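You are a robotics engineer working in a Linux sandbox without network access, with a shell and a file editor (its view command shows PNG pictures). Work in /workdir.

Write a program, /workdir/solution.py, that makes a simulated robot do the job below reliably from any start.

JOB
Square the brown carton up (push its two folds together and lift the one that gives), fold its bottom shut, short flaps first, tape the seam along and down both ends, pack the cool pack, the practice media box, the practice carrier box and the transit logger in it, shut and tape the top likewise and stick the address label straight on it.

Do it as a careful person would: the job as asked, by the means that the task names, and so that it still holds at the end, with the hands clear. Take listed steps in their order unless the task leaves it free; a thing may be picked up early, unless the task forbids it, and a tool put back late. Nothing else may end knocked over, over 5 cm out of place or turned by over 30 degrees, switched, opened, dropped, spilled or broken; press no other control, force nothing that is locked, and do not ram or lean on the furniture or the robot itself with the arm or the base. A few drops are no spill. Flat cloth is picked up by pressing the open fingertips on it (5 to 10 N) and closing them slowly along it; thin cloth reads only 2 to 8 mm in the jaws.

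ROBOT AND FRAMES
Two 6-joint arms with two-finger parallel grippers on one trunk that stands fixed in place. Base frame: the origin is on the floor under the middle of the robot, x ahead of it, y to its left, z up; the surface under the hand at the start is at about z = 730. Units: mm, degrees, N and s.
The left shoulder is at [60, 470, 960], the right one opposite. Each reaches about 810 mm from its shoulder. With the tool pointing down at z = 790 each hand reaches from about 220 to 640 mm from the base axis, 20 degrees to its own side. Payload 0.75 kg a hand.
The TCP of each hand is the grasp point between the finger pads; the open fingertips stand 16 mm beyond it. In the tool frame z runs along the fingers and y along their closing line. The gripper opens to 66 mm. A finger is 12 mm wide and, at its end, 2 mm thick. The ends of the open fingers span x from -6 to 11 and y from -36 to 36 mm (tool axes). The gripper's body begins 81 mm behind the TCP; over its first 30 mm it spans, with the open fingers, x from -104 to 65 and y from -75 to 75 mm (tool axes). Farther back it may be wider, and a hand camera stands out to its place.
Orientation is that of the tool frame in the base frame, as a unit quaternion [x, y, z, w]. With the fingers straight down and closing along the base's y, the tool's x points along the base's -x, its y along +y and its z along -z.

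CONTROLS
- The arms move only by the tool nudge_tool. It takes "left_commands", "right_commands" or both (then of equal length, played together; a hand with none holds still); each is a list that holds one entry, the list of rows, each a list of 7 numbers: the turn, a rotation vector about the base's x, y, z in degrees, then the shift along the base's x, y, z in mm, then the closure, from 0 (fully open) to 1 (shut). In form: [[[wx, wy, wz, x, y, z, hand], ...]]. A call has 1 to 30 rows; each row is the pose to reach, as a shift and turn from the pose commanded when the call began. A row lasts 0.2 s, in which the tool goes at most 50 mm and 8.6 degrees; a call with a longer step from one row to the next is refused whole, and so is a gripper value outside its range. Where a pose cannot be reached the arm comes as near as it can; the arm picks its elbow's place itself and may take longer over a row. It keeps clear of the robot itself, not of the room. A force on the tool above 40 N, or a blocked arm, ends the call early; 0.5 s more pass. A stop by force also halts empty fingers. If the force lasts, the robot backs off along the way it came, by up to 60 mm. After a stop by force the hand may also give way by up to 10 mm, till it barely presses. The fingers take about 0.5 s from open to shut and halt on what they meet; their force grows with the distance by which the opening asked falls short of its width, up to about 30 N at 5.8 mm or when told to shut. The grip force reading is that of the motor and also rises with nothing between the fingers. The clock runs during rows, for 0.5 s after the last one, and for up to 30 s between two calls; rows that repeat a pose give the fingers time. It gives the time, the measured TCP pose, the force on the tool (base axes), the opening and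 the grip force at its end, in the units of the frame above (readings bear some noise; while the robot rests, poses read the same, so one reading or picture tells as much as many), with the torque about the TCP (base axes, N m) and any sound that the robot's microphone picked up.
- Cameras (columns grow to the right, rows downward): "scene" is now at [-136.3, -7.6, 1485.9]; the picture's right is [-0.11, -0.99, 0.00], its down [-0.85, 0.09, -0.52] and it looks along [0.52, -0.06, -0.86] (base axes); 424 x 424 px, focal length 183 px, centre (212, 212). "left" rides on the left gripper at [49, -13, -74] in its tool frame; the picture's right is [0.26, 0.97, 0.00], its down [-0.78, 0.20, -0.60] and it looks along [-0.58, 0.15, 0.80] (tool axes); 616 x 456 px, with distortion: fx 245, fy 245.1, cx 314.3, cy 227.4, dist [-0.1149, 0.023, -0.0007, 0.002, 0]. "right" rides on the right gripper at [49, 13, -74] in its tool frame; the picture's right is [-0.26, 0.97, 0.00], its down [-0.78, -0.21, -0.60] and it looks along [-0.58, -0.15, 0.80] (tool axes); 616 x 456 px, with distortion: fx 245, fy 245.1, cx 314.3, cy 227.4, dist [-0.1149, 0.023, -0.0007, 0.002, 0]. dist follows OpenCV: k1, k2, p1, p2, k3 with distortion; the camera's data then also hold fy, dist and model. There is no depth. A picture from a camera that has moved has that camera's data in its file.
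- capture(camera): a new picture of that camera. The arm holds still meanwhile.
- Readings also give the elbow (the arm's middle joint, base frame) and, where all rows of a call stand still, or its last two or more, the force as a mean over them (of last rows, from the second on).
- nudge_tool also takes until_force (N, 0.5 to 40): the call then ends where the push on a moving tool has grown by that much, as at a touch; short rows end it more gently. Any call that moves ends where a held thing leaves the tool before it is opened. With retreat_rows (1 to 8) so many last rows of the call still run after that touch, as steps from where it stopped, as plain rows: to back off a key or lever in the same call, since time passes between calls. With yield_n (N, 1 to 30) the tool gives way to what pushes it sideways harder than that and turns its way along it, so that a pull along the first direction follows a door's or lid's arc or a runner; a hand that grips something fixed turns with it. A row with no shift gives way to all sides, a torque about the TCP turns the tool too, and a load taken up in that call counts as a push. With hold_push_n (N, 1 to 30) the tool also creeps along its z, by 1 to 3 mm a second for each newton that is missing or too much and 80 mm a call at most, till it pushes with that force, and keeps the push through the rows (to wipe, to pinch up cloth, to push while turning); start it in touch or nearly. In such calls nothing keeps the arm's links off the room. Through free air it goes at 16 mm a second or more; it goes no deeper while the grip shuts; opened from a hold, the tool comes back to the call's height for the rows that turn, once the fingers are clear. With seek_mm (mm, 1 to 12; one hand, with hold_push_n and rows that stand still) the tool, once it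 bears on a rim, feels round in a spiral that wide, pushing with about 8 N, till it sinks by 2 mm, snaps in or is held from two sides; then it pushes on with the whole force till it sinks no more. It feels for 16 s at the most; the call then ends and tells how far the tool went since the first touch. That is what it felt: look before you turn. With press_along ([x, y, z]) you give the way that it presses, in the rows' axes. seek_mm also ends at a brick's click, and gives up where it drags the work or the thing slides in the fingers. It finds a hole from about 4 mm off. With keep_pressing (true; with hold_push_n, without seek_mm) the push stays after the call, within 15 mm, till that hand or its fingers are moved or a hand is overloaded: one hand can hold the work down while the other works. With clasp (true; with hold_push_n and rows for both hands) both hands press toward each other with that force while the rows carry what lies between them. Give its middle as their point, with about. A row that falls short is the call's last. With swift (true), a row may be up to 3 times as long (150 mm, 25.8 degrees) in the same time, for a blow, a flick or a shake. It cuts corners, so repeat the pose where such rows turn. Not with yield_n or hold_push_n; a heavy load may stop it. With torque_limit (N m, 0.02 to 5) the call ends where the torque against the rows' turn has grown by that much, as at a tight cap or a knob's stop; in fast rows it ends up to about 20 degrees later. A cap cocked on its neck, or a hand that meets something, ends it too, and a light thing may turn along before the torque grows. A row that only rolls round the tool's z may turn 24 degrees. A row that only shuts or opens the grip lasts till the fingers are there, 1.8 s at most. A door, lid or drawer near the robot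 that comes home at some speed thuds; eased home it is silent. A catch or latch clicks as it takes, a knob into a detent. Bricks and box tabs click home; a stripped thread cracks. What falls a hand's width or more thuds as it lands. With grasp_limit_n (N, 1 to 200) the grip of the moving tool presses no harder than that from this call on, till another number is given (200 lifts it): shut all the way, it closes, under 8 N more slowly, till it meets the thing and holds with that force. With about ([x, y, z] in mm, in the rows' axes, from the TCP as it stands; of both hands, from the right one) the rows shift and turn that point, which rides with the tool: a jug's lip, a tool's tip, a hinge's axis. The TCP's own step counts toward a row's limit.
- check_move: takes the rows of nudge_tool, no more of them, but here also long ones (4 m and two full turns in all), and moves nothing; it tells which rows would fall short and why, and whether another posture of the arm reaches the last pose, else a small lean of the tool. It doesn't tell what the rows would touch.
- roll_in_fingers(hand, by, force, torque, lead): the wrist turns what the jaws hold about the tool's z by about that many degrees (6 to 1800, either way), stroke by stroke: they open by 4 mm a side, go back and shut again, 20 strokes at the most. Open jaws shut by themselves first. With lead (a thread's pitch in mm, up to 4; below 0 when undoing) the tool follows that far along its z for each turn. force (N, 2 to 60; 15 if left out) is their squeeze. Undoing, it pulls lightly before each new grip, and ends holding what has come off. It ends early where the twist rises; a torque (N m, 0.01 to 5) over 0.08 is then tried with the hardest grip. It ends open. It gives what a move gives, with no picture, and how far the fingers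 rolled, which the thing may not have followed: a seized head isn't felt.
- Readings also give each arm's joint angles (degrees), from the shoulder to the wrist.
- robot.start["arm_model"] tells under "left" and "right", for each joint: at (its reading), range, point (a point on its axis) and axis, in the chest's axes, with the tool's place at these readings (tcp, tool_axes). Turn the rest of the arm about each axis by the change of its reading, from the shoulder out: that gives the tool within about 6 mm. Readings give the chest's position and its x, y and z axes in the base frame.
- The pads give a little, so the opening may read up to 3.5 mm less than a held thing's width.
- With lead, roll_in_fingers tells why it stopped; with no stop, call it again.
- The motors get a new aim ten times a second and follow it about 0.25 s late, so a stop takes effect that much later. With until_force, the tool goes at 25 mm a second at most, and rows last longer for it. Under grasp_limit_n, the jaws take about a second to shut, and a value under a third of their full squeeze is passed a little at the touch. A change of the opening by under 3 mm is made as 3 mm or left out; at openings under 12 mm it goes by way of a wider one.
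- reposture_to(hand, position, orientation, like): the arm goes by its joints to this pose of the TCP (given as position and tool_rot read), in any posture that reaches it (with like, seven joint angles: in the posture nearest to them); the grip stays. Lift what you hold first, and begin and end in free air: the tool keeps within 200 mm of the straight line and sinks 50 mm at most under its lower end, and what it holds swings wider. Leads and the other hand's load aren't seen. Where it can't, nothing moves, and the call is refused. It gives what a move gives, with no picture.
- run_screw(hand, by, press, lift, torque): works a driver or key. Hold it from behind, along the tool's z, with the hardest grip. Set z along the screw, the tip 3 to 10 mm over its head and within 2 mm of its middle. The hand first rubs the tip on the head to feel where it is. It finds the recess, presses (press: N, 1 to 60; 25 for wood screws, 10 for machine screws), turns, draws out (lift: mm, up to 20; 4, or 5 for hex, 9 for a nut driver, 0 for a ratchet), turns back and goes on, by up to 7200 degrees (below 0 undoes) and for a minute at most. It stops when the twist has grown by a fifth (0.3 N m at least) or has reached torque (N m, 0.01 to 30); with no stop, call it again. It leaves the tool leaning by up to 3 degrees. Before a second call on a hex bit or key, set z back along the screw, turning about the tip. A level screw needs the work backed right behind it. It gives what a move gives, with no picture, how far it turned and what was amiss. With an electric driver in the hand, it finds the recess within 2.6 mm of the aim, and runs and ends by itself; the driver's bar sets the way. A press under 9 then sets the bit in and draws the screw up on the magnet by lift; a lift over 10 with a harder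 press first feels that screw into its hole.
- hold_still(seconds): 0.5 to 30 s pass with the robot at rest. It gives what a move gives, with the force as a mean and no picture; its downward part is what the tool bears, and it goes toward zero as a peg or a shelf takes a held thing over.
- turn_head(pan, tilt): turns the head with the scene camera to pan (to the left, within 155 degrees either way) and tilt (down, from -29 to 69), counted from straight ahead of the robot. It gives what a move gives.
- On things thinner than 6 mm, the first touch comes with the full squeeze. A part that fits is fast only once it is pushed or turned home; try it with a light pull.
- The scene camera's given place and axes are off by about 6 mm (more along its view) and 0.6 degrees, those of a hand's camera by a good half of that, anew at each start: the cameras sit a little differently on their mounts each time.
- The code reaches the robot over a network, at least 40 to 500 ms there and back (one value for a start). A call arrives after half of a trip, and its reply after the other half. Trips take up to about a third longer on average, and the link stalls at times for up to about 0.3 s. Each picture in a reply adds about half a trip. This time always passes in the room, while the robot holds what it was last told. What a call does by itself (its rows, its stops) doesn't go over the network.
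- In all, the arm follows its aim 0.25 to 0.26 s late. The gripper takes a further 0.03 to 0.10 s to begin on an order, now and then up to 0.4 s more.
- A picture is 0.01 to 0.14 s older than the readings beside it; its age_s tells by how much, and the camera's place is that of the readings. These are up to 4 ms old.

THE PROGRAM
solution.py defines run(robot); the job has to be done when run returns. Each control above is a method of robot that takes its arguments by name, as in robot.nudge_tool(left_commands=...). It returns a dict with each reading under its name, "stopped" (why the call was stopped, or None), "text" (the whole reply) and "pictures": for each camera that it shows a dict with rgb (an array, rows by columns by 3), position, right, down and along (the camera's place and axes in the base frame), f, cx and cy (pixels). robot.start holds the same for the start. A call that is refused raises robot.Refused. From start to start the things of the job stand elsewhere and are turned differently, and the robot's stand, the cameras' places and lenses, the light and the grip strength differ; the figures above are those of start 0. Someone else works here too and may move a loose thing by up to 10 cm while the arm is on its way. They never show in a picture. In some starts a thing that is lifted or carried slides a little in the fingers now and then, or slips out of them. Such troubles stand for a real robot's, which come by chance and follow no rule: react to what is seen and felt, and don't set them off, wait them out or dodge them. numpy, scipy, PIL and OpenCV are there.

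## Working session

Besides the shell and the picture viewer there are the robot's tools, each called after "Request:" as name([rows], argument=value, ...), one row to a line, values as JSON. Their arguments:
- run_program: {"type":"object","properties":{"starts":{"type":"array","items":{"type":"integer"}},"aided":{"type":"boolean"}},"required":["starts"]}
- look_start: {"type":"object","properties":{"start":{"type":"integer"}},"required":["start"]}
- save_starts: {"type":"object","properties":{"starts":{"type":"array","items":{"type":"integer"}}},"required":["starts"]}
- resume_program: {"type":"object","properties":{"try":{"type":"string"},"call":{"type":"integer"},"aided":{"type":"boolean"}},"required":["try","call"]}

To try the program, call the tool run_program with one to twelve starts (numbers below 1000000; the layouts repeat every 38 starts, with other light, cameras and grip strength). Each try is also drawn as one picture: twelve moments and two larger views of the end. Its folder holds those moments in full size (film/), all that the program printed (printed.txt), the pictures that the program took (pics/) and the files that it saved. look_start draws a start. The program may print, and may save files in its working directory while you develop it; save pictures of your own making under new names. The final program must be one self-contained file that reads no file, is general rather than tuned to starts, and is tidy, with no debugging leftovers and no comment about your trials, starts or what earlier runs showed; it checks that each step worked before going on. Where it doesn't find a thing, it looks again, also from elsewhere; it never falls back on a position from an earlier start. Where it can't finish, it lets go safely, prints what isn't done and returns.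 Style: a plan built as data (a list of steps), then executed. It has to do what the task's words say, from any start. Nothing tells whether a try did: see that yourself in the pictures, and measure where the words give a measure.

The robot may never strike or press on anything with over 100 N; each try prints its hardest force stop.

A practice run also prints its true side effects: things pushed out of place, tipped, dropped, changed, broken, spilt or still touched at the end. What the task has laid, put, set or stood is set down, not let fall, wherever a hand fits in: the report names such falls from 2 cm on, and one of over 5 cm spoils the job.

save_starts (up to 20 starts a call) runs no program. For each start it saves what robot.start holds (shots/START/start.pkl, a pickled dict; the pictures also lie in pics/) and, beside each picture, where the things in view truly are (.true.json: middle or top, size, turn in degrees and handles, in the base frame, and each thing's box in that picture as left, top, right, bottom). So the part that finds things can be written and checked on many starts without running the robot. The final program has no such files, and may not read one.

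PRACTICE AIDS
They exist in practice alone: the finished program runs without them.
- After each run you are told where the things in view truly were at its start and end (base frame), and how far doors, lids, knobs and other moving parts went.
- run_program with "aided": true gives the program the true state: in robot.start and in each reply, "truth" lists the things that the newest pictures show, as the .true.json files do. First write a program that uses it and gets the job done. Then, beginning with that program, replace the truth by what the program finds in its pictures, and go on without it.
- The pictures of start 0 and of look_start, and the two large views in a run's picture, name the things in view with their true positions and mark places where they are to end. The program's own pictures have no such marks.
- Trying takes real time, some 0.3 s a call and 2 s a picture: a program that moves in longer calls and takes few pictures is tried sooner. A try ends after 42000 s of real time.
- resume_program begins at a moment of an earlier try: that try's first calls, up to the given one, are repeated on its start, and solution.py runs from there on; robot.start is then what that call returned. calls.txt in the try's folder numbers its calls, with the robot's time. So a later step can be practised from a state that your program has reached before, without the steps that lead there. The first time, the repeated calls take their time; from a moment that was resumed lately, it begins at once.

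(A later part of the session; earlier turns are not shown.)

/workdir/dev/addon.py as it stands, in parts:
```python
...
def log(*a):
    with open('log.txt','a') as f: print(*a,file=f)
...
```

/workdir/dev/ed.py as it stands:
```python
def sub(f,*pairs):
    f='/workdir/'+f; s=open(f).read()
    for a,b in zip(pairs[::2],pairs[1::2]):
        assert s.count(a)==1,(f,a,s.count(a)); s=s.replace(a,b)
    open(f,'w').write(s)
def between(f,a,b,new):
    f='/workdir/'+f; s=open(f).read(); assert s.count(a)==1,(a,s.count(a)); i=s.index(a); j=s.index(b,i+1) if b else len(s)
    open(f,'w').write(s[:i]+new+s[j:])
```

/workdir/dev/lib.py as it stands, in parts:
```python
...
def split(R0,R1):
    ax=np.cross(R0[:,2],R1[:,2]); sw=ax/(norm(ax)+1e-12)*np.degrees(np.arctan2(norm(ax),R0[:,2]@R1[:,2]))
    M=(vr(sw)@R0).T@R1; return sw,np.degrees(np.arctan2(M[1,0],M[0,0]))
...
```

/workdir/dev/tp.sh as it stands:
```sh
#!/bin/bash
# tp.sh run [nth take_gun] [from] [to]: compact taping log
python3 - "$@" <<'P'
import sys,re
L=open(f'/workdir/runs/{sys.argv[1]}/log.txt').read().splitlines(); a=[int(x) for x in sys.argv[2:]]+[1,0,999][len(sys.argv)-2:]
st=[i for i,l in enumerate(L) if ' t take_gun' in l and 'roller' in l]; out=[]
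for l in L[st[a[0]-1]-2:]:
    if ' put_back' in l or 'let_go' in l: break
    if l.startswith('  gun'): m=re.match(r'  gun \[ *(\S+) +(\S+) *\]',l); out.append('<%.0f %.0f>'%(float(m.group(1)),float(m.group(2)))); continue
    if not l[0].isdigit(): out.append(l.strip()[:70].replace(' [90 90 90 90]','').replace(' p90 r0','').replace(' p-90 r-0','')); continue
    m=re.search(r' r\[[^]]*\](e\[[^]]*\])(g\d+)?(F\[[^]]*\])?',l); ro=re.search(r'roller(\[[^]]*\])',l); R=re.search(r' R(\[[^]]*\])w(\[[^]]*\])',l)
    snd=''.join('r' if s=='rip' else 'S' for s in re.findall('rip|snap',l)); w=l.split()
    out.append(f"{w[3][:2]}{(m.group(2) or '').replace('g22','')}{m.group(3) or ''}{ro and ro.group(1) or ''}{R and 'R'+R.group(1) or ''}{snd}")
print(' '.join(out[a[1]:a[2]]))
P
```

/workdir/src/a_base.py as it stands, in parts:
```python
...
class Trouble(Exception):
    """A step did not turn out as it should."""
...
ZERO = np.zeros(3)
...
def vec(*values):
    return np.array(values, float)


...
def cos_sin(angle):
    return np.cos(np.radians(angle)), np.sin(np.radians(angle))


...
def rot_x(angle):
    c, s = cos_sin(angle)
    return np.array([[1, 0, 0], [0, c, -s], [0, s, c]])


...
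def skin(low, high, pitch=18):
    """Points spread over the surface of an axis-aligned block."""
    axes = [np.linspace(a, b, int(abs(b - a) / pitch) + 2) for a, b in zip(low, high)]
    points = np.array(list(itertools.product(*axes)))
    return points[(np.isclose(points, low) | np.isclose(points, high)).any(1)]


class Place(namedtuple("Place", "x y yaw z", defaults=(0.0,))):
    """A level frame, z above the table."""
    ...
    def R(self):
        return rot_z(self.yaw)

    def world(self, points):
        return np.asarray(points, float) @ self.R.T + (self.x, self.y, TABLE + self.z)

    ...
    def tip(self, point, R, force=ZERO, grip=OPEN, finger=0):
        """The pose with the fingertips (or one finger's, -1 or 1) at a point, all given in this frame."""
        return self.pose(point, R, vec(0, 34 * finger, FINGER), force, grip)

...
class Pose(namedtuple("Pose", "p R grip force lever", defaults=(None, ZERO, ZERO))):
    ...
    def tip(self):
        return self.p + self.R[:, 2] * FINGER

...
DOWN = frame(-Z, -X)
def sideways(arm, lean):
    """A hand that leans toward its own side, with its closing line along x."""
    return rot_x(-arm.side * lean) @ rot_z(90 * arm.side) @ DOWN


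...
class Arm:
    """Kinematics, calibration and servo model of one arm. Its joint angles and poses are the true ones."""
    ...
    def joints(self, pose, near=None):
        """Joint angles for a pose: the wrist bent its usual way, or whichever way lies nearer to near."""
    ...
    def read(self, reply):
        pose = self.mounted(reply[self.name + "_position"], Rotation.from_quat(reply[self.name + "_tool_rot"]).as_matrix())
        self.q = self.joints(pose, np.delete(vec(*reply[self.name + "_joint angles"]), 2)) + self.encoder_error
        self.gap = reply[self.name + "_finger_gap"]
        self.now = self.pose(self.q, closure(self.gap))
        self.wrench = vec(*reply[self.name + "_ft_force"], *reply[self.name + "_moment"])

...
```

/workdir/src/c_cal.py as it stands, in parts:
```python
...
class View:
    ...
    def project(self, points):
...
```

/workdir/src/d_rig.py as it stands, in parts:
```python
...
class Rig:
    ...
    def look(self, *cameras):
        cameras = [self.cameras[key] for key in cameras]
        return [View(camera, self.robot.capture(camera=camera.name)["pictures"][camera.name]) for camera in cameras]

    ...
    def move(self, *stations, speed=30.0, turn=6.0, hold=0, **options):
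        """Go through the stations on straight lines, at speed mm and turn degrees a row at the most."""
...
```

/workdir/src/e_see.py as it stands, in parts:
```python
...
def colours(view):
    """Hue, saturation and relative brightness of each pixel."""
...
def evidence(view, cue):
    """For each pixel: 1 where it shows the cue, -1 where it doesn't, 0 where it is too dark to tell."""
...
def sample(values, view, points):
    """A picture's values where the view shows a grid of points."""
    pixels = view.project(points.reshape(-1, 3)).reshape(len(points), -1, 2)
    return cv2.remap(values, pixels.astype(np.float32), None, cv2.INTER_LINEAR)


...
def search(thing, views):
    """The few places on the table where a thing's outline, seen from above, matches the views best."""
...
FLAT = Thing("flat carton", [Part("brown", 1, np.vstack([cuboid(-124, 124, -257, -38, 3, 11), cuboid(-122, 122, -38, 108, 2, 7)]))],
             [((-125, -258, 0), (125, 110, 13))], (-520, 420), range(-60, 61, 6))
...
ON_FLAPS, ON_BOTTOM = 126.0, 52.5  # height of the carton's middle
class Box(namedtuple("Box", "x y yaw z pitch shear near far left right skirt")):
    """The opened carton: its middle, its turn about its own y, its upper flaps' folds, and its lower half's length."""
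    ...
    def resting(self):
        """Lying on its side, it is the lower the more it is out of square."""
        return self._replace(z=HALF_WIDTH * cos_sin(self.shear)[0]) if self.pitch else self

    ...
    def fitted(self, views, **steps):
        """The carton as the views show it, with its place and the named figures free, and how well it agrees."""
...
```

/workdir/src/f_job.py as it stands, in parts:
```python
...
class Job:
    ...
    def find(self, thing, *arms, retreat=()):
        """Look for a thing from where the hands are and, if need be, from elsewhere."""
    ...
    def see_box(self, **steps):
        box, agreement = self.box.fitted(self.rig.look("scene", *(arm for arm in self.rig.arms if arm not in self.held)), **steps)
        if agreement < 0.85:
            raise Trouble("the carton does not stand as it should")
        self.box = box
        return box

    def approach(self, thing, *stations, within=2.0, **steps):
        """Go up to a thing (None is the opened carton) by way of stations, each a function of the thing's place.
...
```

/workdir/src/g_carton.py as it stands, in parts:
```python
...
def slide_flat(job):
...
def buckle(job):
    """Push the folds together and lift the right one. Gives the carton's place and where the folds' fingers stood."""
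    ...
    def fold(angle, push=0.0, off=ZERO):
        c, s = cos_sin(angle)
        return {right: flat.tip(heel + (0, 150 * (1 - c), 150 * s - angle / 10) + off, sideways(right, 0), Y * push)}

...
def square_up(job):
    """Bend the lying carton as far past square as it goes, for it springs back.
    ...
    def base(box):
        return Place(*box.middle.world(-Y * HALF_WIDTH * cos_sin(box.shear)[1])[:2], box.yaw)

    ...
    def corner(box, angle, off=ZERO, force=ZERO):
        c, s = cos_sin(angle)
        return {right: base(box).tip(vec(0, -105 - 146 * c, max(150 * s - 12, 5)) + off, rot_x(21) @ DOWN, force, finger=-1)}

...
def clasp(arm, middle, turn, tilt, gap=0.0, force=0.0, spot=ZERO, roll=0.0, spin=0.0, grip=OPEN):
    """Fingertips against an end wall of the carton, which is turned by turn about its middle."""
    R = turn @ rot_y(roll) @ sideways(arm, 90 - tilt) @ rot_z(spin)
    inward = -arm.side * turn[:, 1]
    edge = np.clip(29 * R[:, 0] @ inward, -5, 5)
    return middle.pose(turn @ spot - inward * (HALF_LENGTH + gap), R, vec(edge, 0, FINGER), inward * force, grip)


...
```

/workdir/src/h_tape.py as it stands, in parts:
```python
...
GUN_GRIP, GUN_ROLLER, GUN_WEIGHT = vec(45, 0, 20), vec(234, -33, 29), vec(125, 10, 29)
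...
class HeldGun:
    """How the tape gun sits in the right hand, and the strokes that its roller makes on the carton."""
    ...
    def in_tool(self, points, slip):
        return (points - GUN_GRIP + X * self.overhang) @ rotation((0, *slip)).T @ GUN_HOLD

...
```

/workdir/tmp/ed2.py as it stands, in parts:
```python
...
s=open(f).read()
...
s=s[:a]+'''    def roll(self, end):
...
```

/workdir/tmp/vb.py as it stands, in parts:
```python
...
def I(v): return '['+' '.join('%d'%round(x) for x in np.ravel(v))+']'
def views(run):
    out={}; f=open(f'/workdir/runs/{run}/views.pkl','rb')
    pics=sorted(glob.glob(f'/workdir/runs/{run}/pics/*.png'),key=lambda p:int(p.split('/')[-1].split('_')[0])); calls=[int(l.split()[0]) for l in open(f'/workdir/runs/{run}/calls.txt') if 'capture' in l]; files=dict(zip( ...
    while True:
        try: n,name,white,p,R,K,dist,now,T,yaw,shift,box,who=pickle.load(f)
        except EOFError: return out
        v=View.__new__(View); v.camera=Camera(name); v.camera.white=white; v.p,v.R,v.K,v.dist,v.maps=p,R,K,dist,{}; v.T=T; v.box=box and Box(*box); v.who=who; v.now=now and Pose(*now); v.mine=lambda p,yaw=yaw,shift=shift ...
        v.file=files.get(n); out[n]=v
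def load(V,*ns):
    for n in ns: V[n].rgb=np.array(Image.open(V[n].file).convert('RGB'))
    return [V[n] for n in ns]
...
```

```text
truly, at the start (base frame, mm): brown carton middle [370.0, -65.0, 732.0], turned -90.0 degrees; cool pack middle [404.0, 352.0, 742.0], turned 96.0 degrees; brown carton inside top [325.0, -65.0, 808.0], turned -90.0 degrees; practice media box middle [285.0, 332.0, 749.0], turned -175.0 degrees; practice carrier box middle [471.0, 323.0, 743.0], turned -92.0 degrees; transit logger middle [493.0, 140.0, 739.0], turned 63.0 degrees; address label middle [325.0, -585.0, 806.0], turned -90.0 degrees; brown carton back wall middle [370.0, -215.0, 741.0], turned to 178.0 degrees (shut 90.0, open 0.0); brown carton back top flap middle [459.0, -215.0, 741.0], turned to 0.0 degrees (shut 90.0, open 0.0); brown carton back bottom flap middle [281.0, -215.0, 741.0], turned to 0.0 degrees (shut 90.0, open 0.0); brown carton left wall middle [370.0, -30.0, 738.0], turned to 2.0 degrees (shut 90.0, open 0.0); brown carton front top flap middle [459.0, -65.0, 732.0], turned to 0.0 degrees (shut 90.0, open 0.0); brown carton front bottom flap middle [281.0, -65.0, 732.0], turned to 0.0 degrees (shut 90.0, open 0.0); brown carton left top flap middle [455.0, -30.0, 738.0], turned to 0.0 degrees (shut 90.0, open 0.0); brown carton left bottom flap middle [285.0, -30.0, 738.0], turned to 0.0 degrees (shut 90.0, open 0.0); blue tape gun middle [394.0, -441.0, 759.0], turned 10.0 degrees
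truly, at the end (base frame, mm): brown carton middle [340.0, -148.0, 856.0], turned -71.0 degrees; cool pack middle [404.0, 352.0, 742.0], turned 96.0 degrees; brown carton inside top [412.0, -123.0, 901.0], turned -71.0 degrees; practice media box middle [285.0, 332.0, 749.0], turned -175.0 degrees; practice carrier box middle [471.0, 323.0, 743.0], turned -92.0 degrees; transit logger middle [574.0, 343.0, 739.0], turned 89.0 degrees; address label middle [325.0, -585.0, 806.0], turned -90.0 degrees; brown carton left wall middle [376.0, -17.0, 856.0], turned to 89.7 degrees (shut 90.0, open 0.0); brown carton right wall middle [449.0, -229.0, 856.0], turned to 89.7 degrees (shut 90.0, open 0.0); brown carton right bottom flap middle [436.0, -193.0, 903.0], turned to 90.0 degrees (shut 90.0, open 0.0); brown carton left bottom flap middle [388.0, -53.0, 903.0], turned to 90.0 degrees (shut 90.0, open 0.0); brown carton left top flap middle [376.0, -17.0, 772.0], turned to 0.0 degrees (shut 90.0, open 0.0); brown carton front bottom flap middle [376.0, -135.0, 907.0], turned to 90.2 degrees (shut 90.0, open 0.0); brown carton right top flap middle [449.0, -229.0, 772.0], turned to 0.0 degrees (shut 90.0, open 0.0); brown carton back bottom flap middle [449.0, -111.0, 907.0], turned to 90.3 degrees (shut 90.0, open 0.0); brown carton back wall middle [485.0, -98.0, 856.0], turned to 90.3 degrees (shut 90.0, open 0.0)
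truly, parts that move: brown carton back wall turns from 90 (shut) to 0 (open) degrees: 178 at the start, 45 to 178 on the way, 90.3 at the end; brown carton back top flap turns from 90 (shut) to 0 (open) degrees: 0 at the start, -0.4 to 3.6 on the way, 1.4 at the end; brown carton back bottom flap turns from 90 (shut) to 0 (open) degrees: 0 at the start, 0 to 90.3 on the way, 90.3 at the end; brown carton left wall turns from 90 (shut) to 0 (open) degrees: 2 at the start, 2 to 135 on the way, 89.7 at the end; brown carton front top flap turns from 90 (shut) to 0 (open) degrees: 0 at the start, -1.8 to 2 on the way, -0.3 at the end; brown carton front bottom flap turns from 90 (shut) to 0 (open) degrees: 0 at the start, 0 to 90.3 on the way, 90.2 at the end; brown carton left top flap turns from 90 (shut) to 0 (open) degrees: 0 at the start, 0 to 0 on the way, 0 at the end; brown carton left bottom flap turns from 90 (shut) to 0 (open) degrees: 0 at the start, 0 to 109 on the way, 90 at the end
square it up: the carton sprang back out of square
tape the bottom: no tape comes off the gun
letting go: stopped in row 4 (right hand): the force on the tool passed its limit at 40 N
tape the bottom: no tape comes off the gun
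tape the bottom: the tape has gaps
GAVE UP at 7

start 17: the program ran to its end; ended at 715 s after 427 calls; force stops 0; side effects: none; picture: runs/099_start17/film.png
truly, at the start (base frame, mm): brown carton middle [389.0, -73.0, 732.0], turned -81.0 degrees; cool pack middle [428.0, 172.0, 742.0], turned 39.0 degrees; brown carton inside top [345.0, -80.0, 808.0], turned -81.0 degrees; practice media box middle [403.0, 315.0, 749.0], turned 99.0 degrees; practice carrier box middle [548.0, 163.0, 743.0], turned 98.0 degrees; transit logger middle [291.0, 179.0, 739.0], turned -119.0 degrees; address label middle [357.0, -603.0, 806.0], turned -87.0 degrees; brown carton front bottom flap middle [301.0, -87.0, 732.0], turned to 0.0 degrees (shut 90.0, open 0.0); brown carton back bottom flap middle [324.0, -235.0, 741.0], turned to 0.0 degrees (shut 90.0, open 0.0); brown carton left bottom flap middle [299.0, -52.0, 738.0], turned to 0.0 degrees (shut 90.0, open 0.0); brown carton back wall middle [412.0, -221.0, 741.0], turned to 178.0 degrees (shut 90.0, open 0.0); brown carton left wall middle [383.0, -38.0, 738.0], turned to 2.0 degrees (shut 90.0, open 0.0); brown carton left top flap middle [467.0, -25.0, 738.0], turned to 0.0 degrees (shut 90.0, open 0.0); brown carton front top flap middle [477.0, -59.0, 732.0], turned to 0.0 degrees (shut 90.0, open 0.0); brown carton back top flap middle [500.0, -207.0, 741.0], turned to 0.0 degrees (shut 90.0, open 0.0); blue tape gun middle [491.0, -424.0, 759.0], turned 5.0 degrees
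truly, at the end (base frame, mm): brown carton middle [346.0, -138.0, 856.0], turned -69.0 degrees; cool pack middle [326.0, 290.0, 742.0], turned -90.0 degrees; brown carton inside top [418.0, -111.0, 901.0], turned -69.0 degrees; practice media box middle [403.0, 315.0, 749.0], turned 99.0 degrees; practice carrier box middle [548.0, 307.0, 743.0], turned 89.0 degrees; transit logger middle [489.0, 337.0, 739.0], turned -89.0 degrees; address label middle [357.0, -603.0, 806.0], turned -87.0 degrees; brown carton right bottom flap middle [444.0, -179.0, 905.0], turned to 87.1 degrees (shut 90.0, open 0.0); brown carton right wall middle [458.0, -215.0, 856.0], turned to 89.9 degrees (shut 90.0, open 0.0); brown carton left wall middle [377.0, -6.0, 856.0], turned to 89.9 degrees (shut 90.0, open 0.0); brown carton left bottom flap middle [391.0, -42.0, 905.0], turned to 87.1 degrees (shut 90.0, open 0.0); brown carton front bottom flap middle [374.0, -128.0, 931.0], turned to 51.7 degrees (shut 90.0, open 0.0); brown carton back bottom flap middle [461.0, -94.0, 931.0], turned to 51.6 degrees (shut 90.0, open 0.0); brown carton right top flap middle [458.0, -215.0, 772.0], turned to 0.0 degrees (shut 90.0, open 0.0); brown carton left top flap middle [377.0, -6.0, 772.0], turned to -0.0 degrees (shut 90.0, open 0.0); brown carton back wall middle [489.0, -83.0, 856.0], turned to 90.1 degrees (shut 90.0, open 0.0)
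truly, parts that move: brown carton front bottom flap turns from 90 (shut) to 0 (open) degrees: 0 at the start, 0 to 90.3 on the way, 51.7 at the end; brown carton back bottom flap turns from 90 (shut) to 0 (open) degrees: 0 at the start, 0 to 90.3 on the way, 51.6 at the end; brown carton left bottom flap turns from 90 (shut) to 0 (open) degrees: 0 at the start, 0 to 108.7 on the way, 87.1 at the end; brown carton back wall turns from 90 (shut) to 0 (open) degrees: 178 at the start, 45 to 178 on the way, 90.1 at the end; brown carton left wall turns from 90 (shut) to 0 (open) degrees: 2 at the start, 2 to 135 on the way, 89.9 at the end; brown carton left top flap turns from 90 (shut) to 0 (open) degrees: 0 at the start, 0 to 0 on the way, -0 at the end; brown carton front top flap turns from 90 (shut) to 0 (open) degrees: 0 at the start, -2.8 to 2.2 on the way, -0.4 at the end; brown carton back top flap turns from 90 (shut) to 0 (open) degrees: 0 at the start, -4.8 to 2.2 on the way, 0.9 at the end
square it up: the carton sprang back out of square
tape the bottom: a pose was out of reach
tape the bottom: no tape comes off the gun
tape the bottom: the carton does not slide to its spot
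GAVE UP at 7
```

```bash
cd /workdir; cat > dev/sq.py <<'E'
import sys,re
for run in sys.argv[1:]:
    L=open(f'/workdir/runs/{run}/log.txt').read().splitlines(); i=[k for k,l in enumerate(L) if l.startswith('== 2')][0]; out=[]
    for l in L[i+1:]:
        if l[:2] in('==','!!'): out.append(l[:12]); break
        if l.startswith('  box'): out.append(l.strip().replace(' [0 0 0 0]','').replace(' p-0',' ').replace(' p0',' ').replace(' r0','').replace(' r-0','')); continue
        m=re.search(r' r(\[[^]]*\]e\[[^]]*\])',l); t=re.search(r'T\[\S+ (\S+) \S+ (\S+)\] p(\S+) r(\S+) s(\S+)',l)
        if t: out.append(m.group(1)+'y%s,r%s,s%s'%(t.group(1),t.group(4),t.group(5)))
    print(run,' '.join(out[1:]).replace(',r0','').replace(',r-0',''))
E
python3 dev/sq.py 099_start{4,9,14,16,17,5,12}
```

```text
099_start4 [402 -245 76]e[0 1 1]y-96,s-66 box [391 -96 2 44] s-56 0.96 T[399 -96 3 34]  s-66 [402 -244 75]e[0 1 0]y-96,s-66 [400 -113 166]e[8 1 17]y-26,r1,s-5 [399 -104 168]e[8 10 27]y-21,r1,s-1 [399 -103 169]e[7 11 27]y-21,s-2 [386 9 120]e[-1 3 3]y-10,s-52 [392 -183 208]e[-2 0 0]y-9,s-52 box [388 -8 -1 51] s-50 0.98 T[392 -9 -1 49]  s-52 !! the carto
099_start9 [393 -182 72]e[3 0 1]y-31,s-66 box [386 -30 -3 37] s-61 0.96 T[394 -31 0 34]  s-66 [389 -184 70]e[-2 -2 -2]y-31,s-66 [390 -47 155]e[4 -3 5]y39,r-3,s-7 [390 -45 152]e[4 0 10]y40,r-2,s-5 [383 -43 143]e[-2 2 2]y72,r-5,s-38 [392 75 105]e[1 0 5]y199,s-43 [381 -114 193]e[-1 0 0]y191,s-57 box [412 189 -7 45] s-55 0.99 T[415 191 -7 45]  s-57 !! the carto
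099_start14 [393 -259 131]e[1 0 -1]y-116,s-88 box [384 -117 0 10] s-83 0.95 T[389 -116 2 6]  s-88 [386 -276 20]e[2 -1 1]y-116,s-88 box [385 -119 0 10] s-83 0.93 T[389 -116 2 6]  s-88 [385 -275 18]e[1 0 -1]y-116,s-88 [415 -159 156]e[30 -34 6]y-74,r-33,s-88 [418 -160 152]e[33 -36 10]y-75,r-32,s-88 [381 -120 140]e[-4 5 -2]y16,r-20,s-88 [383 0 100]e[-2 4 0]y34,s-88 [382 -193 191]e[-3 1 -1]y34,s-88 box [397 42 -1 5] s-86 0.97 T[398 34 -1 6]  s-88 !! the carto
099_start16 [392 -253 72]e[1 -1 -1]y-102,s-68 box [389 -100 -1 38] s-61 0.97 T[397 -102 1 33]  s-68 [392 -253 72]e[1 -1 -1]y-102,s-68 [398 -111 169]e[9 4 19]y-26,r1,s-2 [397 -104 170]e[8 11 28]y-22,r1,s1 [397 -103 170]e[8 12 28]y-22,s0 [391 8 119]e[0 2 1]y-10,s-50 [386 -184 210]e[-1 1 0]y-11,s-51 box [398 -11 -4 53] s-47 0.98 T[401 -11 -4 51]  s-51 !! the carto
099_start17 [388 -250 76]e[1 -1 -2]y-100,s-66 box [392 -98 -3 42] s-58 0.96 T[398 -100 -1 34]  s-66 [388 -249 78]e[1 -1 0]y-99,s-66 [402 -114 168]e[10 0 19]y-29,r1,s-3 [402 -107 170]e[10 8 28]y-25,r1,s0 [401 -105 170]e[10 9 28]y-24,s-0 [400 7 123]e[1 1 4]y-19,s-50 [388 -184 212]e[0 0 2]y-19,s-50 box [401 -20 -6 56] s-45 0.97 T[406 -19 -5 52]  s-50 !! the carto
099_start5 [399 -170 73]e[0 0 0]y-20,s-66 box [392 -19 2 45] s-55 0.95 T[395 -20 3 34]  s-66 [399 -170 73]e[0 1 0]y-20,s-66 [401 -38 165]e[8 0 15]y50,r1,s-3 [400 -29 166]e[7 9 24]y54,r1,s0 [399 -29 166]e[7 9 24]y54,s-1 [388 85 123]e[0 3 9]y113,s45 [396 -106 205]e[1 1 -1]y50,s-9 box [392 48 2 77] s-10 0.98 T[393 50 3 78]  s-9 == 3 stand i
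099_start12 [395 -188 68]e[1 0 1]y-36,s-67 box [390 -36 0 44] s-55 0.97 T[396 -36 1 33]  s-67 [394 -187 68]e[1 0 1]y-36,s-67 [400 -55 166]e[10 0 16]y33,r1,s-4 [400 -48 167]e[9 6 25]y36,r1,s-1 [399 -48 167]e[9 7 25]y37,s-2 [389 68 124]e[-1 2 9]y95,s45 [391 -125 206]e[0 0 -1]y29,s-11 box [397 31 1 77] s-9 0.97 T[398 29 1 78]  s-11 == 3 stand i
```

```bash
cd /workdir && cat > tmp/e5.py <<'E'
exec(open('/workdir/dev/ed.py').read())
between('src/g_carton.py','    if job.box:\n        return\n    slide_flat','def square_up(','''    if not job.box:
        slide_flat(job)
        flat, pin, heel = buckle(job)
        del job.places[FLAT]
        job.box = Box(*flat.world((0, pin[1] - 195, 0))[:2], flat.yaw, 0, -90, -64, 0, 0, 0, 0, ON_FLAPS).resting()
        rig.move({left: flat.tip(pin, sideways(left, 28), (0, -1, -5)), **fold(38, 2)}, speed=8)
        rig.move(*(fold(angle, 1) for angle in (45, 56, 67, 80, 67, 56, 45)), speed=12)
        rig.move({left: flat.tip(pin + (0, 15, 40), sideways(left, 28)), **fold(45, off=(0, -45, 15))}, speed=12)
    job.box, agreement = job.box.fitted(rig.look("scene", *rig.arms), shear=8)
    if job.box.shear < -74 or agreement < 0.85:
        job.box, job.places[FLAT] = None, job.flat_spot
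        raise Trouble("the carton has stayed flat")


''')
between('src/g_carton.py','    def corner(box, angle, off=ZERO, force=ZERO):','    job.box = box._replace(**Place(','''    def corner(box, angle, off=ZERO):
        c, s = cos_sin(angle)
        force = ZERO if any(off) else Y - Z * np.interp(angle, (65, 88, 138), (0, 10, 0))
        return {right: base(box).tip(vec(0, -105 - 146 * c, 150 * s - 18) + off, rot_x(21) @ DOWN, force, finger=-1)}

    def squat(box):
        return max(box.shear + 77, 15)

    def hands(out, up):
        return lambda box: {**pin(box, (0, out / 3, up - 15)), **corner(box, squat(box), (0, -out, up))}

    if job.attempt and abs(job.see_box(shear=8).shear) < 20:
        return
    box = job.approach(None, hands(30, 80), hands(18, 40), shear=8)
    rig.move({**pin(box, press=5), **corner(box, squat(box), Y * -16)}, speed=6)
    rig.move(*(corner(box, angle) for angle in np.linspace(squat(box), 90, 8)), speed=8, hold=2)
    rig.move(*(pin(box, off) for off in ((0, 12, 8), (0, 70, 80), (0, 180, 200))), speed=20)
    rig.move(*(corner(box, angle) for angle in np.linspace(97, 139, 7)), speed=8)
    rig.move(corner(box, 125, Z * 14), corner(box, 95, (0, -15, 38)), corner(box, 90, (0, -80, 50)), speed=12)
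''')
E
python3 tmp/e5.py
cat > dev/dw.py <<'E'
import sys,re,subprocess
for a in sys.argv[1:]:
    run,n=(a.split(':')+['1'])[:2]
    s=subprocess.run(['/workdir/dev/tp.sh',run,n],capture_output=True,text=True).stdout
    s=re.sub(r'STOP \d+ stopped in row (\d+) \(right hand\): the force on the tool passed ?\w?',r'STOP\1',s); s=re.sub(r'g2[0-3]','',s)
    i=s.find(' do'); j=s.rfind('<',0,i); print('--',a,' '.join(re.findall(r'<[^>]*>',s)[1:3]),'...',s[j:j+int(560)].strip())
E
python3 dev/dw.py 099_start{5,11,12,13,15,16}; grep -h bare runs/099_start{5,12,15,16}/log.txt | sed 's/113.5/E/g'
```

```text
-- 099_start5 <6 1> <6 2> ... <-1 1> ro[1 101 10]r do[1 134 12]R[-1 138 14] <-1 0> do[4 134 4]R[4 135 6] do[16 95 12]R[15 99 12] do[16 95 12]R[15 99 12] do[20 82 -17]R[13 70 11]r cu[21 84 -5] cu[1 -147 63]S ta[1 -147 63]
-- 099_start11 <9 2> <11 6> ... <-3 0> ro[0 101 9]r do[-1 133 14]R[1 137 15] <-0 8> do[3 133 5]R[-6 155 -6] do[14 103 10]R[6 124 -7] do[15 103 10]R[6 124 -7] do[12 103 -49]R[6 124 -68] STOP15 STOP11 STOP10 !! stopped in row 10 (right hand): the force on the tool passed its li
-- 099_start12 <7 1> <8 2> ... <-0 1> ro[-3 101 9]r do[-3 134 11]R[-4 138 11] <-0 0> do[0 133 3]R[0 136 5] do[11 95 12]R[11 98 12] do[11 95 12]R[11 98 12] dog24[14 83 -19]R[7 71 11]rr cug24[17 86 -9] cu[-2 -143 63]S ta[-1 -144 63]
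-- 099_start13 <4 1> <5 2> ... <0 1> ro[-2 101 10]r do[-3 136 11]R[1 138 12] <0 0> do[0 135 2]R[3 137 3] do[8 113 9]R[5 120 6] do[8 113 9]R[5 120 6] do[2 120 -7]R[-8 115 5] wi[2 137 19] STOP3 wi[12 115 24] STOP5 wi[16 108 32] !! no tape comes off the gun
-- 099_start15 <4 0> <5 1> ... <-2 -0> ro[3 102 12]r do[4 132 17]R[3 131 17] <-2 -0> do[7 133 8]R[5 132 8] do[20 95 12]R[17 96 12] do[20 95 12]R[17 96 12] do[23 82 -13]R[12 70 12]r cu[22 86 1] cu[-1 -148 64]S ta[-2 -148 63]
-- 099_start16 <8 -0> <8 0> ... <-4 -0> ro[-1 99 10]r do[-1 133 10]R[5 135 11] <-2 -1> do[3 133 2]R[6 135 3] do[9 109 11]R[9 118 6] do[9 109 11]R[9 118 6] doF[-3 17 17][1 120 -3]R[5 118 6] wi[1 135 26] la[8 137 22]R[11 138 24] la[7 71 23]R[24 69 20] <2 0> la[7 70 21]R[10 71 19] la[8 71 25] la[8 71 15]R[11 74 13]r <2 -0> ro[7 73 14]r <2 0> ro[7 80 13] <1 1> ro[5 99 11]r do[5 132 12]R[7 137 7] <0 -0> do[8 132 3]R[10 133 1] do[16 107 2]R[12 126 -17] dog24[15 107 3]R[12 126 -17] dog24[16 105 -42]R[12 125 -61] wig24F[4 19 -12][17 132 13] STOP3 wi[30 111 33] !! no tape comes off the gun
  bare [(E, -12), (E, -22), (E, -32), (E, -40)]
  bare [(E, -12), (E, -22), (E, -32), (E, -40)]
  bare [(E, -12), (E, -22), (E, -32), (E, -40)]
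  bare [(E, -12), (E, -22), (E, -32), (E, -40)]
  bare [(E, -12), (E, -22), (E, -32), (E, -40)]
  bare [(E, -12), (E, -22), (E, -32), (E, -40)]
  bare [(E, -22), (E, -32), (E, -40)]
  bare [(E, -12), (E, -22), (E, -32), (E, -40)]
```

```bash
cd /workdir && cat > tmp/t3.py <<'E'
exec(open('/workdir/tmp/vb.py').read())
import re
bad=[]; E=[]
for s in (5,11,12,13,15,16,17):
    L=open(f'/workdir/runs/099_start{s}/log.txt').read().splitlines(); n=0; e=[]
    for l in L:
        if l[0].isdigit(): n=int(l.split()[0])
        m=re.match(r'  gun \[ *(\S+) +(\S+) *\] \[.*\] T\[\S+ \S+ \S+ (\S+) (\S+)\]',l)
        if m:
            a=[float(x) for x in m.groups()]; e.append((a[0]-a[2],a[1]-a[3]))
            if max(map(abs,e[-1]))>3.6: bad.append((s,n,a))
    print(s,len(e),np.median(e,0),np.std(e,0))
print(bad)
g=HeldGun.__new__(HeldGun); g.overhang=0; ims=[]
for s,n,a in bad[:6]:
    V=views(f'099_start{s}'); k=min(k for k,v in V.items() if k>n and v.camera.name=='right'); v,=load(V,k); im=v.rgb.copy()
    P=[v.project(g.in_tool(np.array([GUN_ROLLER+Z*25]),sl)@v.now.R.T+v.now.p)[0] for sl in (a[:2],a[2:],(3,0))]
    x,y=P[2].astype(int); im=cv2.resize(im[y-50:y+50,x-60:x+60],None,fx=3,fy=3,interpolation=cv2.INTER_CUBIC)
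    for p,c in zip(P,((255,0,0),(0,255,0))): cv2.circle(im,tuple(((p-(x-60,y-50))*3+1).astype(int).tolist()),3,c,-1)
    ims.append(im)
ims+=[ims[0]*0]*(6-len(ims)); Image.fromarray(np.vstack([np.hstack(ims[:3]),np.hstack(ims[3:])])).save('/workdir/tmp/m.png')
E
python3 tmp/t3.py; grep -B4 -A1 -m1 "out of reach" runs/099_start17/log.txt | cut -c1-220 | sed -E 's/b\[[^]]*\]//g'
```

```text
5 68 [0.5 0.5] [8.7 2.9]
11 20 [-0.1  0. ] [1.  1.8]
12 60 [1. 0.] [0.6 0.6]
13 46 [-0.5  0.5] [0.4 0.5]
15 60 [0.2 0. ] [0.6 0.6]
16 73 [1. 0.] [6.3 2.8]
17 2 [-1.1  1.5] [0.3 0.5]
[(5, 587, [9.8, 7.5, -7.0, 0.0]), (5, 589, [9.5, 7.5, -7.0, 1.0]), (5, 591, [4.2, 7.5, -17.0, 0.0]), (5, 596, [4.5, 7.5, -17.0, 0.0]), (5, 603, [4.8, 7.5, -17.0, 0.0]), (5, 606, [4.5, 7.5, -17.0, 0.0]), (5, 608, [4.5, 7.5, -17.0, 0.0]), (5, 610, [4.2, 7.5, -17.0, 1.0]), (5, 612, [4.0, 7.5, -17.0, 1.0]), (5, 614, [4.2, 7.5, -17.0, 0.0]), (5, 619, [5.2, 7.5, -17.0, 1.0]), (5, 624, [5.0, 7.5, -16.0, 1.0]), (5, 627, [4.8, 7.5, -16.0, 0.0]), (5, 629, [4.8, 7.5, -16.0, 1.0]), (5, 631, [4.8, 7.5, -16.0, 1.0]), (5, 633, [4.8, 7.5, -16.0, 1.0]), (11, 326, [-0.2, 7.5, -3.0, 0.0]), (16, 475, [10.8, 7.5, -8.0, 1.0]), (16, 492, [10.8, 7.5, -8.0, 0.0]), (16, 494, [10.8, 7.5, -8.0, 0.0]), (16, 496, [10.2, 7.5, -9.0, 0.0]), (16, 501, [10.8, 7.5, -8.0, -1.0]), (16, 508, [10.2, 7.5, -9.0, 0.0]), (16, 511, [10.5, 7.5, -9.0, -1.0]), (16, 513, [10.2, 7.5, -9.0, -1.0]), (16, 515, [10.5, 7.5, -9.0, -1.0]), (16, 517, [10.2, 7.5, -9.0, -1.0])]
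261 436 s slide_box:1326 l[-1 141 -25]e[7 1 -2] r[10 -134 -22]e[0 0 0]  
  SHORT 262 left hand  rm can: row 5 (row 5: joint 4, 6 at its end (1 is at the shoulder); short by 7.0 mm and 5.0 degrees)
262 438 m slide_box:1328 l[2 119 -19]e[7 4 3] r[3 -111 -23]e[-1 5 0]  
  SHORT 263 left hand  rm can: row 1 (row 1: joint 4, 6 at its end (1 is at the shoulder); short by 14.0 mm and 6.0 degrees)
!! a pose was out of reach
264 440 m let_go:1904 l[7 117 -18]e[7 -1 1] r[12 -119 -19]e[5 -8 -1]  
```

View /workdir/tmp/m.png

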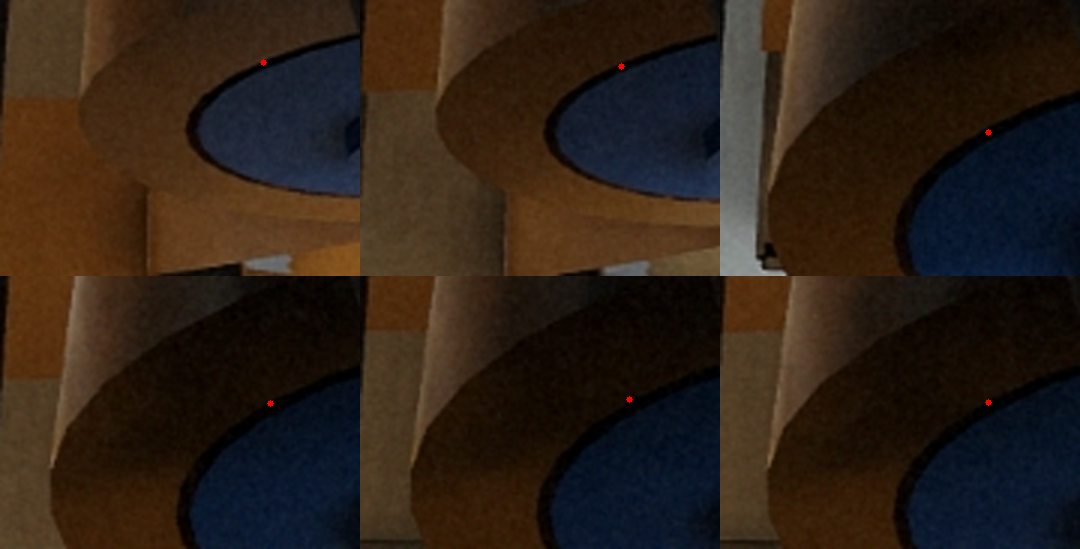

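```bash
cd /workdir && cat > tmp/t3.py <<'E'
exec(open('/workdir/tmp/vb.py').read())
import re
g=HeldGun.__new__(HeldGun); g.overhang=0
slips=np.array(list(itertools.product(np.arange(-10,21,0.5),np.arange(-10,8,0.5)))); face=GUN_ROLLER+skin((-8,-9,25),(8,9,25),4); PT=np.array([g.in_tool(face,s) for s in slips]); D=[]
for s in (5,11,16):
    L=open(f'/workdir/runs/099_start{s}/log.txt').read().splitlines(); n=0; V=views(f'099_start{s}')
    for l in L:
        if l[0].isdigit(): n=int(l.split()[0])
        m=re.match(r'  gun \[ *(\S+) +(\S+) *\] \[.*\] T\[\S+ \S+ \S+ (\S+) (\S+)\]',l)
        if m:
            k=min(k for k,v in V.items() if k>n and v.camera.name=='right'); v,=load(V,k); level=colours(v)[2]
            dark=1-level/(cv2.morphologyEx(level,cv2.MORPH_CLOSE,np.ones((21,1)))+0.03); P=PT@v.now.R.T+v.now.p
            blue=cv2.dilate(np.float32(evidence(v,'blue')>0.3),np.ones((7,7)))
            D.append((s,k,vec(*map(float,m.groups()[2:])),sample(dark,v,P).mean(1),sample(dark*(1-blue),v,P).mean(1))); v.maps={}; v.rgb=None
for name,f in (('yaw<=5',lambda d:d[3]*(slips[:,1]<=5)),('noblue',lambda d:d[4])):
    R=[(d[0],*d[2],*slips[f(d).argmax()],100*f(d).max()) for d in D]; R=np.array(R); bad=abs(R[:,1:3]-R[:,3:5]).max(1)>3.6
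    print(name,len(R),'good scores',np.percentile(R[~bad,5],[0,5,50]),'min pitch',R[~bad,1].min(),'bad',' '.join(I(r) for r in R[bad][::2]))
E
python3 tmp/t3.py; grep -B9 -m1 "out of reach" runs/099_start17/log.txt | grep "  box" | tail -1 | cut -c1-80
cat > tmp/t4.py <<'E'
exec(open('/workdir/tmp/vb.py').read())
a=Arm('left')
for p in (Place(365,-40,3,126),Place(350,-40,3,126),Place(365,-50,-3,126),Place(365,-40,12,126),Place(350,-45,14,126),Place(402,-120,16,126),Place(418,-111,21,126),Place(402,-120,30,126),Place(365,-40,3,52),Place(402,-120,16,52)):
    print(I(p),[I(a.joints(clasp(a,p,np.eye(3),16,gap,0,Z*33,spin=180))[3:]) for gap in (22,0)])
E
python3 tmp/t4.py
```

```text
yaw<=5 161 good scores [45.3 75.1 84. ] min pitch -8.0 bad [5 -7 1 9 5 39] [5 -17 0 4 5 47] [5 -17 0 4 5 50] [5 -17 1 12 5 45] [5 -17 0 3 5 47] [5 -16 1 12 4 46] [5 -16 1 10 1 44] [5 -16 1 4 5 44] [16 -8 0 10 5 44] [16 -8 -1 10 5 44] [16 -9 -1 10 5 41] [16 -9 -1 10 5 46]
noblue 161 good scores [45.3 75.4 84. ] min pitch -8.0 bad [5 -7 1 18 8 24] [5 -17 0 12 6 49] [5 -17 0 12 4 44] [5 -17 1 13 7 46] [5 -17 0 14 8 27] [5 -16 1 12 6 47] [5 -16 1 10 1 44] [5 -16 1 13 8 47] [16 -8 0 10 6 45] [16 -9 0 -5 8 39] [16 -9 0 20 6 43] [16 -9 -1 20 7 33] [16 -9 -1 -6 8 31]
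  box [328 -64 24 126] s2 [40 40 90 83] 0.98 T[330 -58 25 126] p90 r-0 s-2 bb40 
[365 -40 3 126] ['[112 60 -152]', '[114 58 -151]']
[350 -40 3 126] ['[114 60 -154]', '[116 58 -153]']
[365 -50 -3 126] ['[102 63 -145]', '[104 61 -144]']
[365 -40 12 126] ['[130 57 -161]', '[132 54 -160]']
[350 -45 14 126] ['[139 56 -165]', '[140 54 -164]']
[402 -120 16 126] ['[142 46 -160]', '[142 44 -158]']
[418 -111 21 126] ['[151 45 -164]', '[151 42 -163]']
[402 -120 30 126] ['[180 44 -180]', '[180 41 -180]']
[365 -40 3 52] ['[117 65 -163]', '[119 63 -161]']
[402 -120 16 52] ['[147 54 -167]', '[147 51 -166]']
```

```bash
cd /workdir && cat > tmp/t4.py <<'E'
exec(open('/workdir/tmp/vb.py').read())
a=Arm('left')
for p in (Place(330,-60,25,126),Place(402,-120,16,126),Place(402,-120,32,126),Place(470,-145,40,126),Place(365,-40,28,52)):
    print(I(p),[I(a.joints(clasp(a,p,np.eye(3),16,0,0,Z*20,roll=r,spin=180))[3:]) for r in (-50,-30,0,30)])
E
python3 tmp/t4.py; for s in 5 11 12 13 15 16 17; do python3 - $s <<'E'
import re,sys
L=open(f'/workdir/runs/099_start{sys.argv[1]}/log.txt').read().splitlines(); t=''; out=[]
for l in L:
    m=re.search(r'T(\[\S+ \S+ \S+) \S+\] p\S+ r\S+ (s\S+)',l)
    if m: t=m.group(1)+']'+m.group(2)
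    if l.startswith('== ') and 3<int(l.split()[1])<8: out.append(t)
print(sys.argv[1],*out)
E
done; grep -hE "  gun " runs/099_start{5,12,15}/log.txt | awk '{printf "%s ", $0~/\[ /?$3:$2}' | tr -d '[' | cut -c1-420
```

```text
[330 -60 25 126] ['[-162 65 124]', '[-169 58 146]', '[175 54 -178]', '[159 58 -142]']
[402 -120 16 126] ['[170 52 134]', '[161 46 159]', '[143 45 -160]', '[130 51 -123]']
[402 -120 32 126] ['[-152 53 115]', '[-159 47 138]', '[-175 43 177]', '[168 47 -143]']
[470 -145 40 126] ['[-140 48 105]', '[-145 41 127]', '[-161 36 168]', '[179 38 -148]']
[365 -40 28 52] ['[-165 76 128]', '[-172 71 148]', '[173 67 -179]', '[159 70 -147]']
5 [368 14 6]s-4 [365 16 8]s-2 [367 19 8]s-2 [362 18 10]s-2
11 [370 14 6]s-4 [371 16 7]s-2 [370 17 7]s-2 [360 19 12]s-1
12 [367 -3 7]s-5 [362 0 8]s-1 [364 2 9]s-2 [360 1 12]s-1
13 [368 17 6]s-4 [367 18 7]s-1 [366 21 9]s-2 [354 19 12]s-2
15 [371 -39 5]s-2 [368 -34 6]s-1 [367 -31 6]s-3 [359 -33 9]s-2
16 [373 -39 6]s-4 [370 -36 7]s-1 [370 -34 8]s-3 [362 -36 10]s-2
17 [374 -39 6]s-4 [371 -36 8]s-1 [371 -35 10]s-2 [330 -58 25]s-2
1. 5.8 6.5 5.5 5.2 5. 4.5 4.2 3.5 1.8 0.2 0. -0.2 -0.5 -0.5 -0.5 -0.5 -0.5 -0.8 -0.8 0.5 6. 7.2 6.2 6. 6. 6. 6. 6.2 5.5 5.2 4.8 4.2 3.8 2.2 0.5 0.5 0.5 0.5 1. 0.5 4.5 6. 4.5 4.2 2.8 0.5 -1.2 -2. -3. -3.5 -4.5 9.8 9.5 4.2 4.5 4.8 4.5 4.5 4.2 4. 4.2 5.2 5. 4.8 4.8 4.8 4.8 0.5 7.2 8.2 8. 8. 7. 6. 5. 4. 1.5 0.2 0.2 -0.2 0. 0. 0. 0.2 0. -0.2 -0.2 0.5 8.8 10.2 9.2 9.5 8.2 6. 4. 1.2 0. 0. -0.2 -0.5 -0.2 -0.8 -0.8 -1.2 -1.2 
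```

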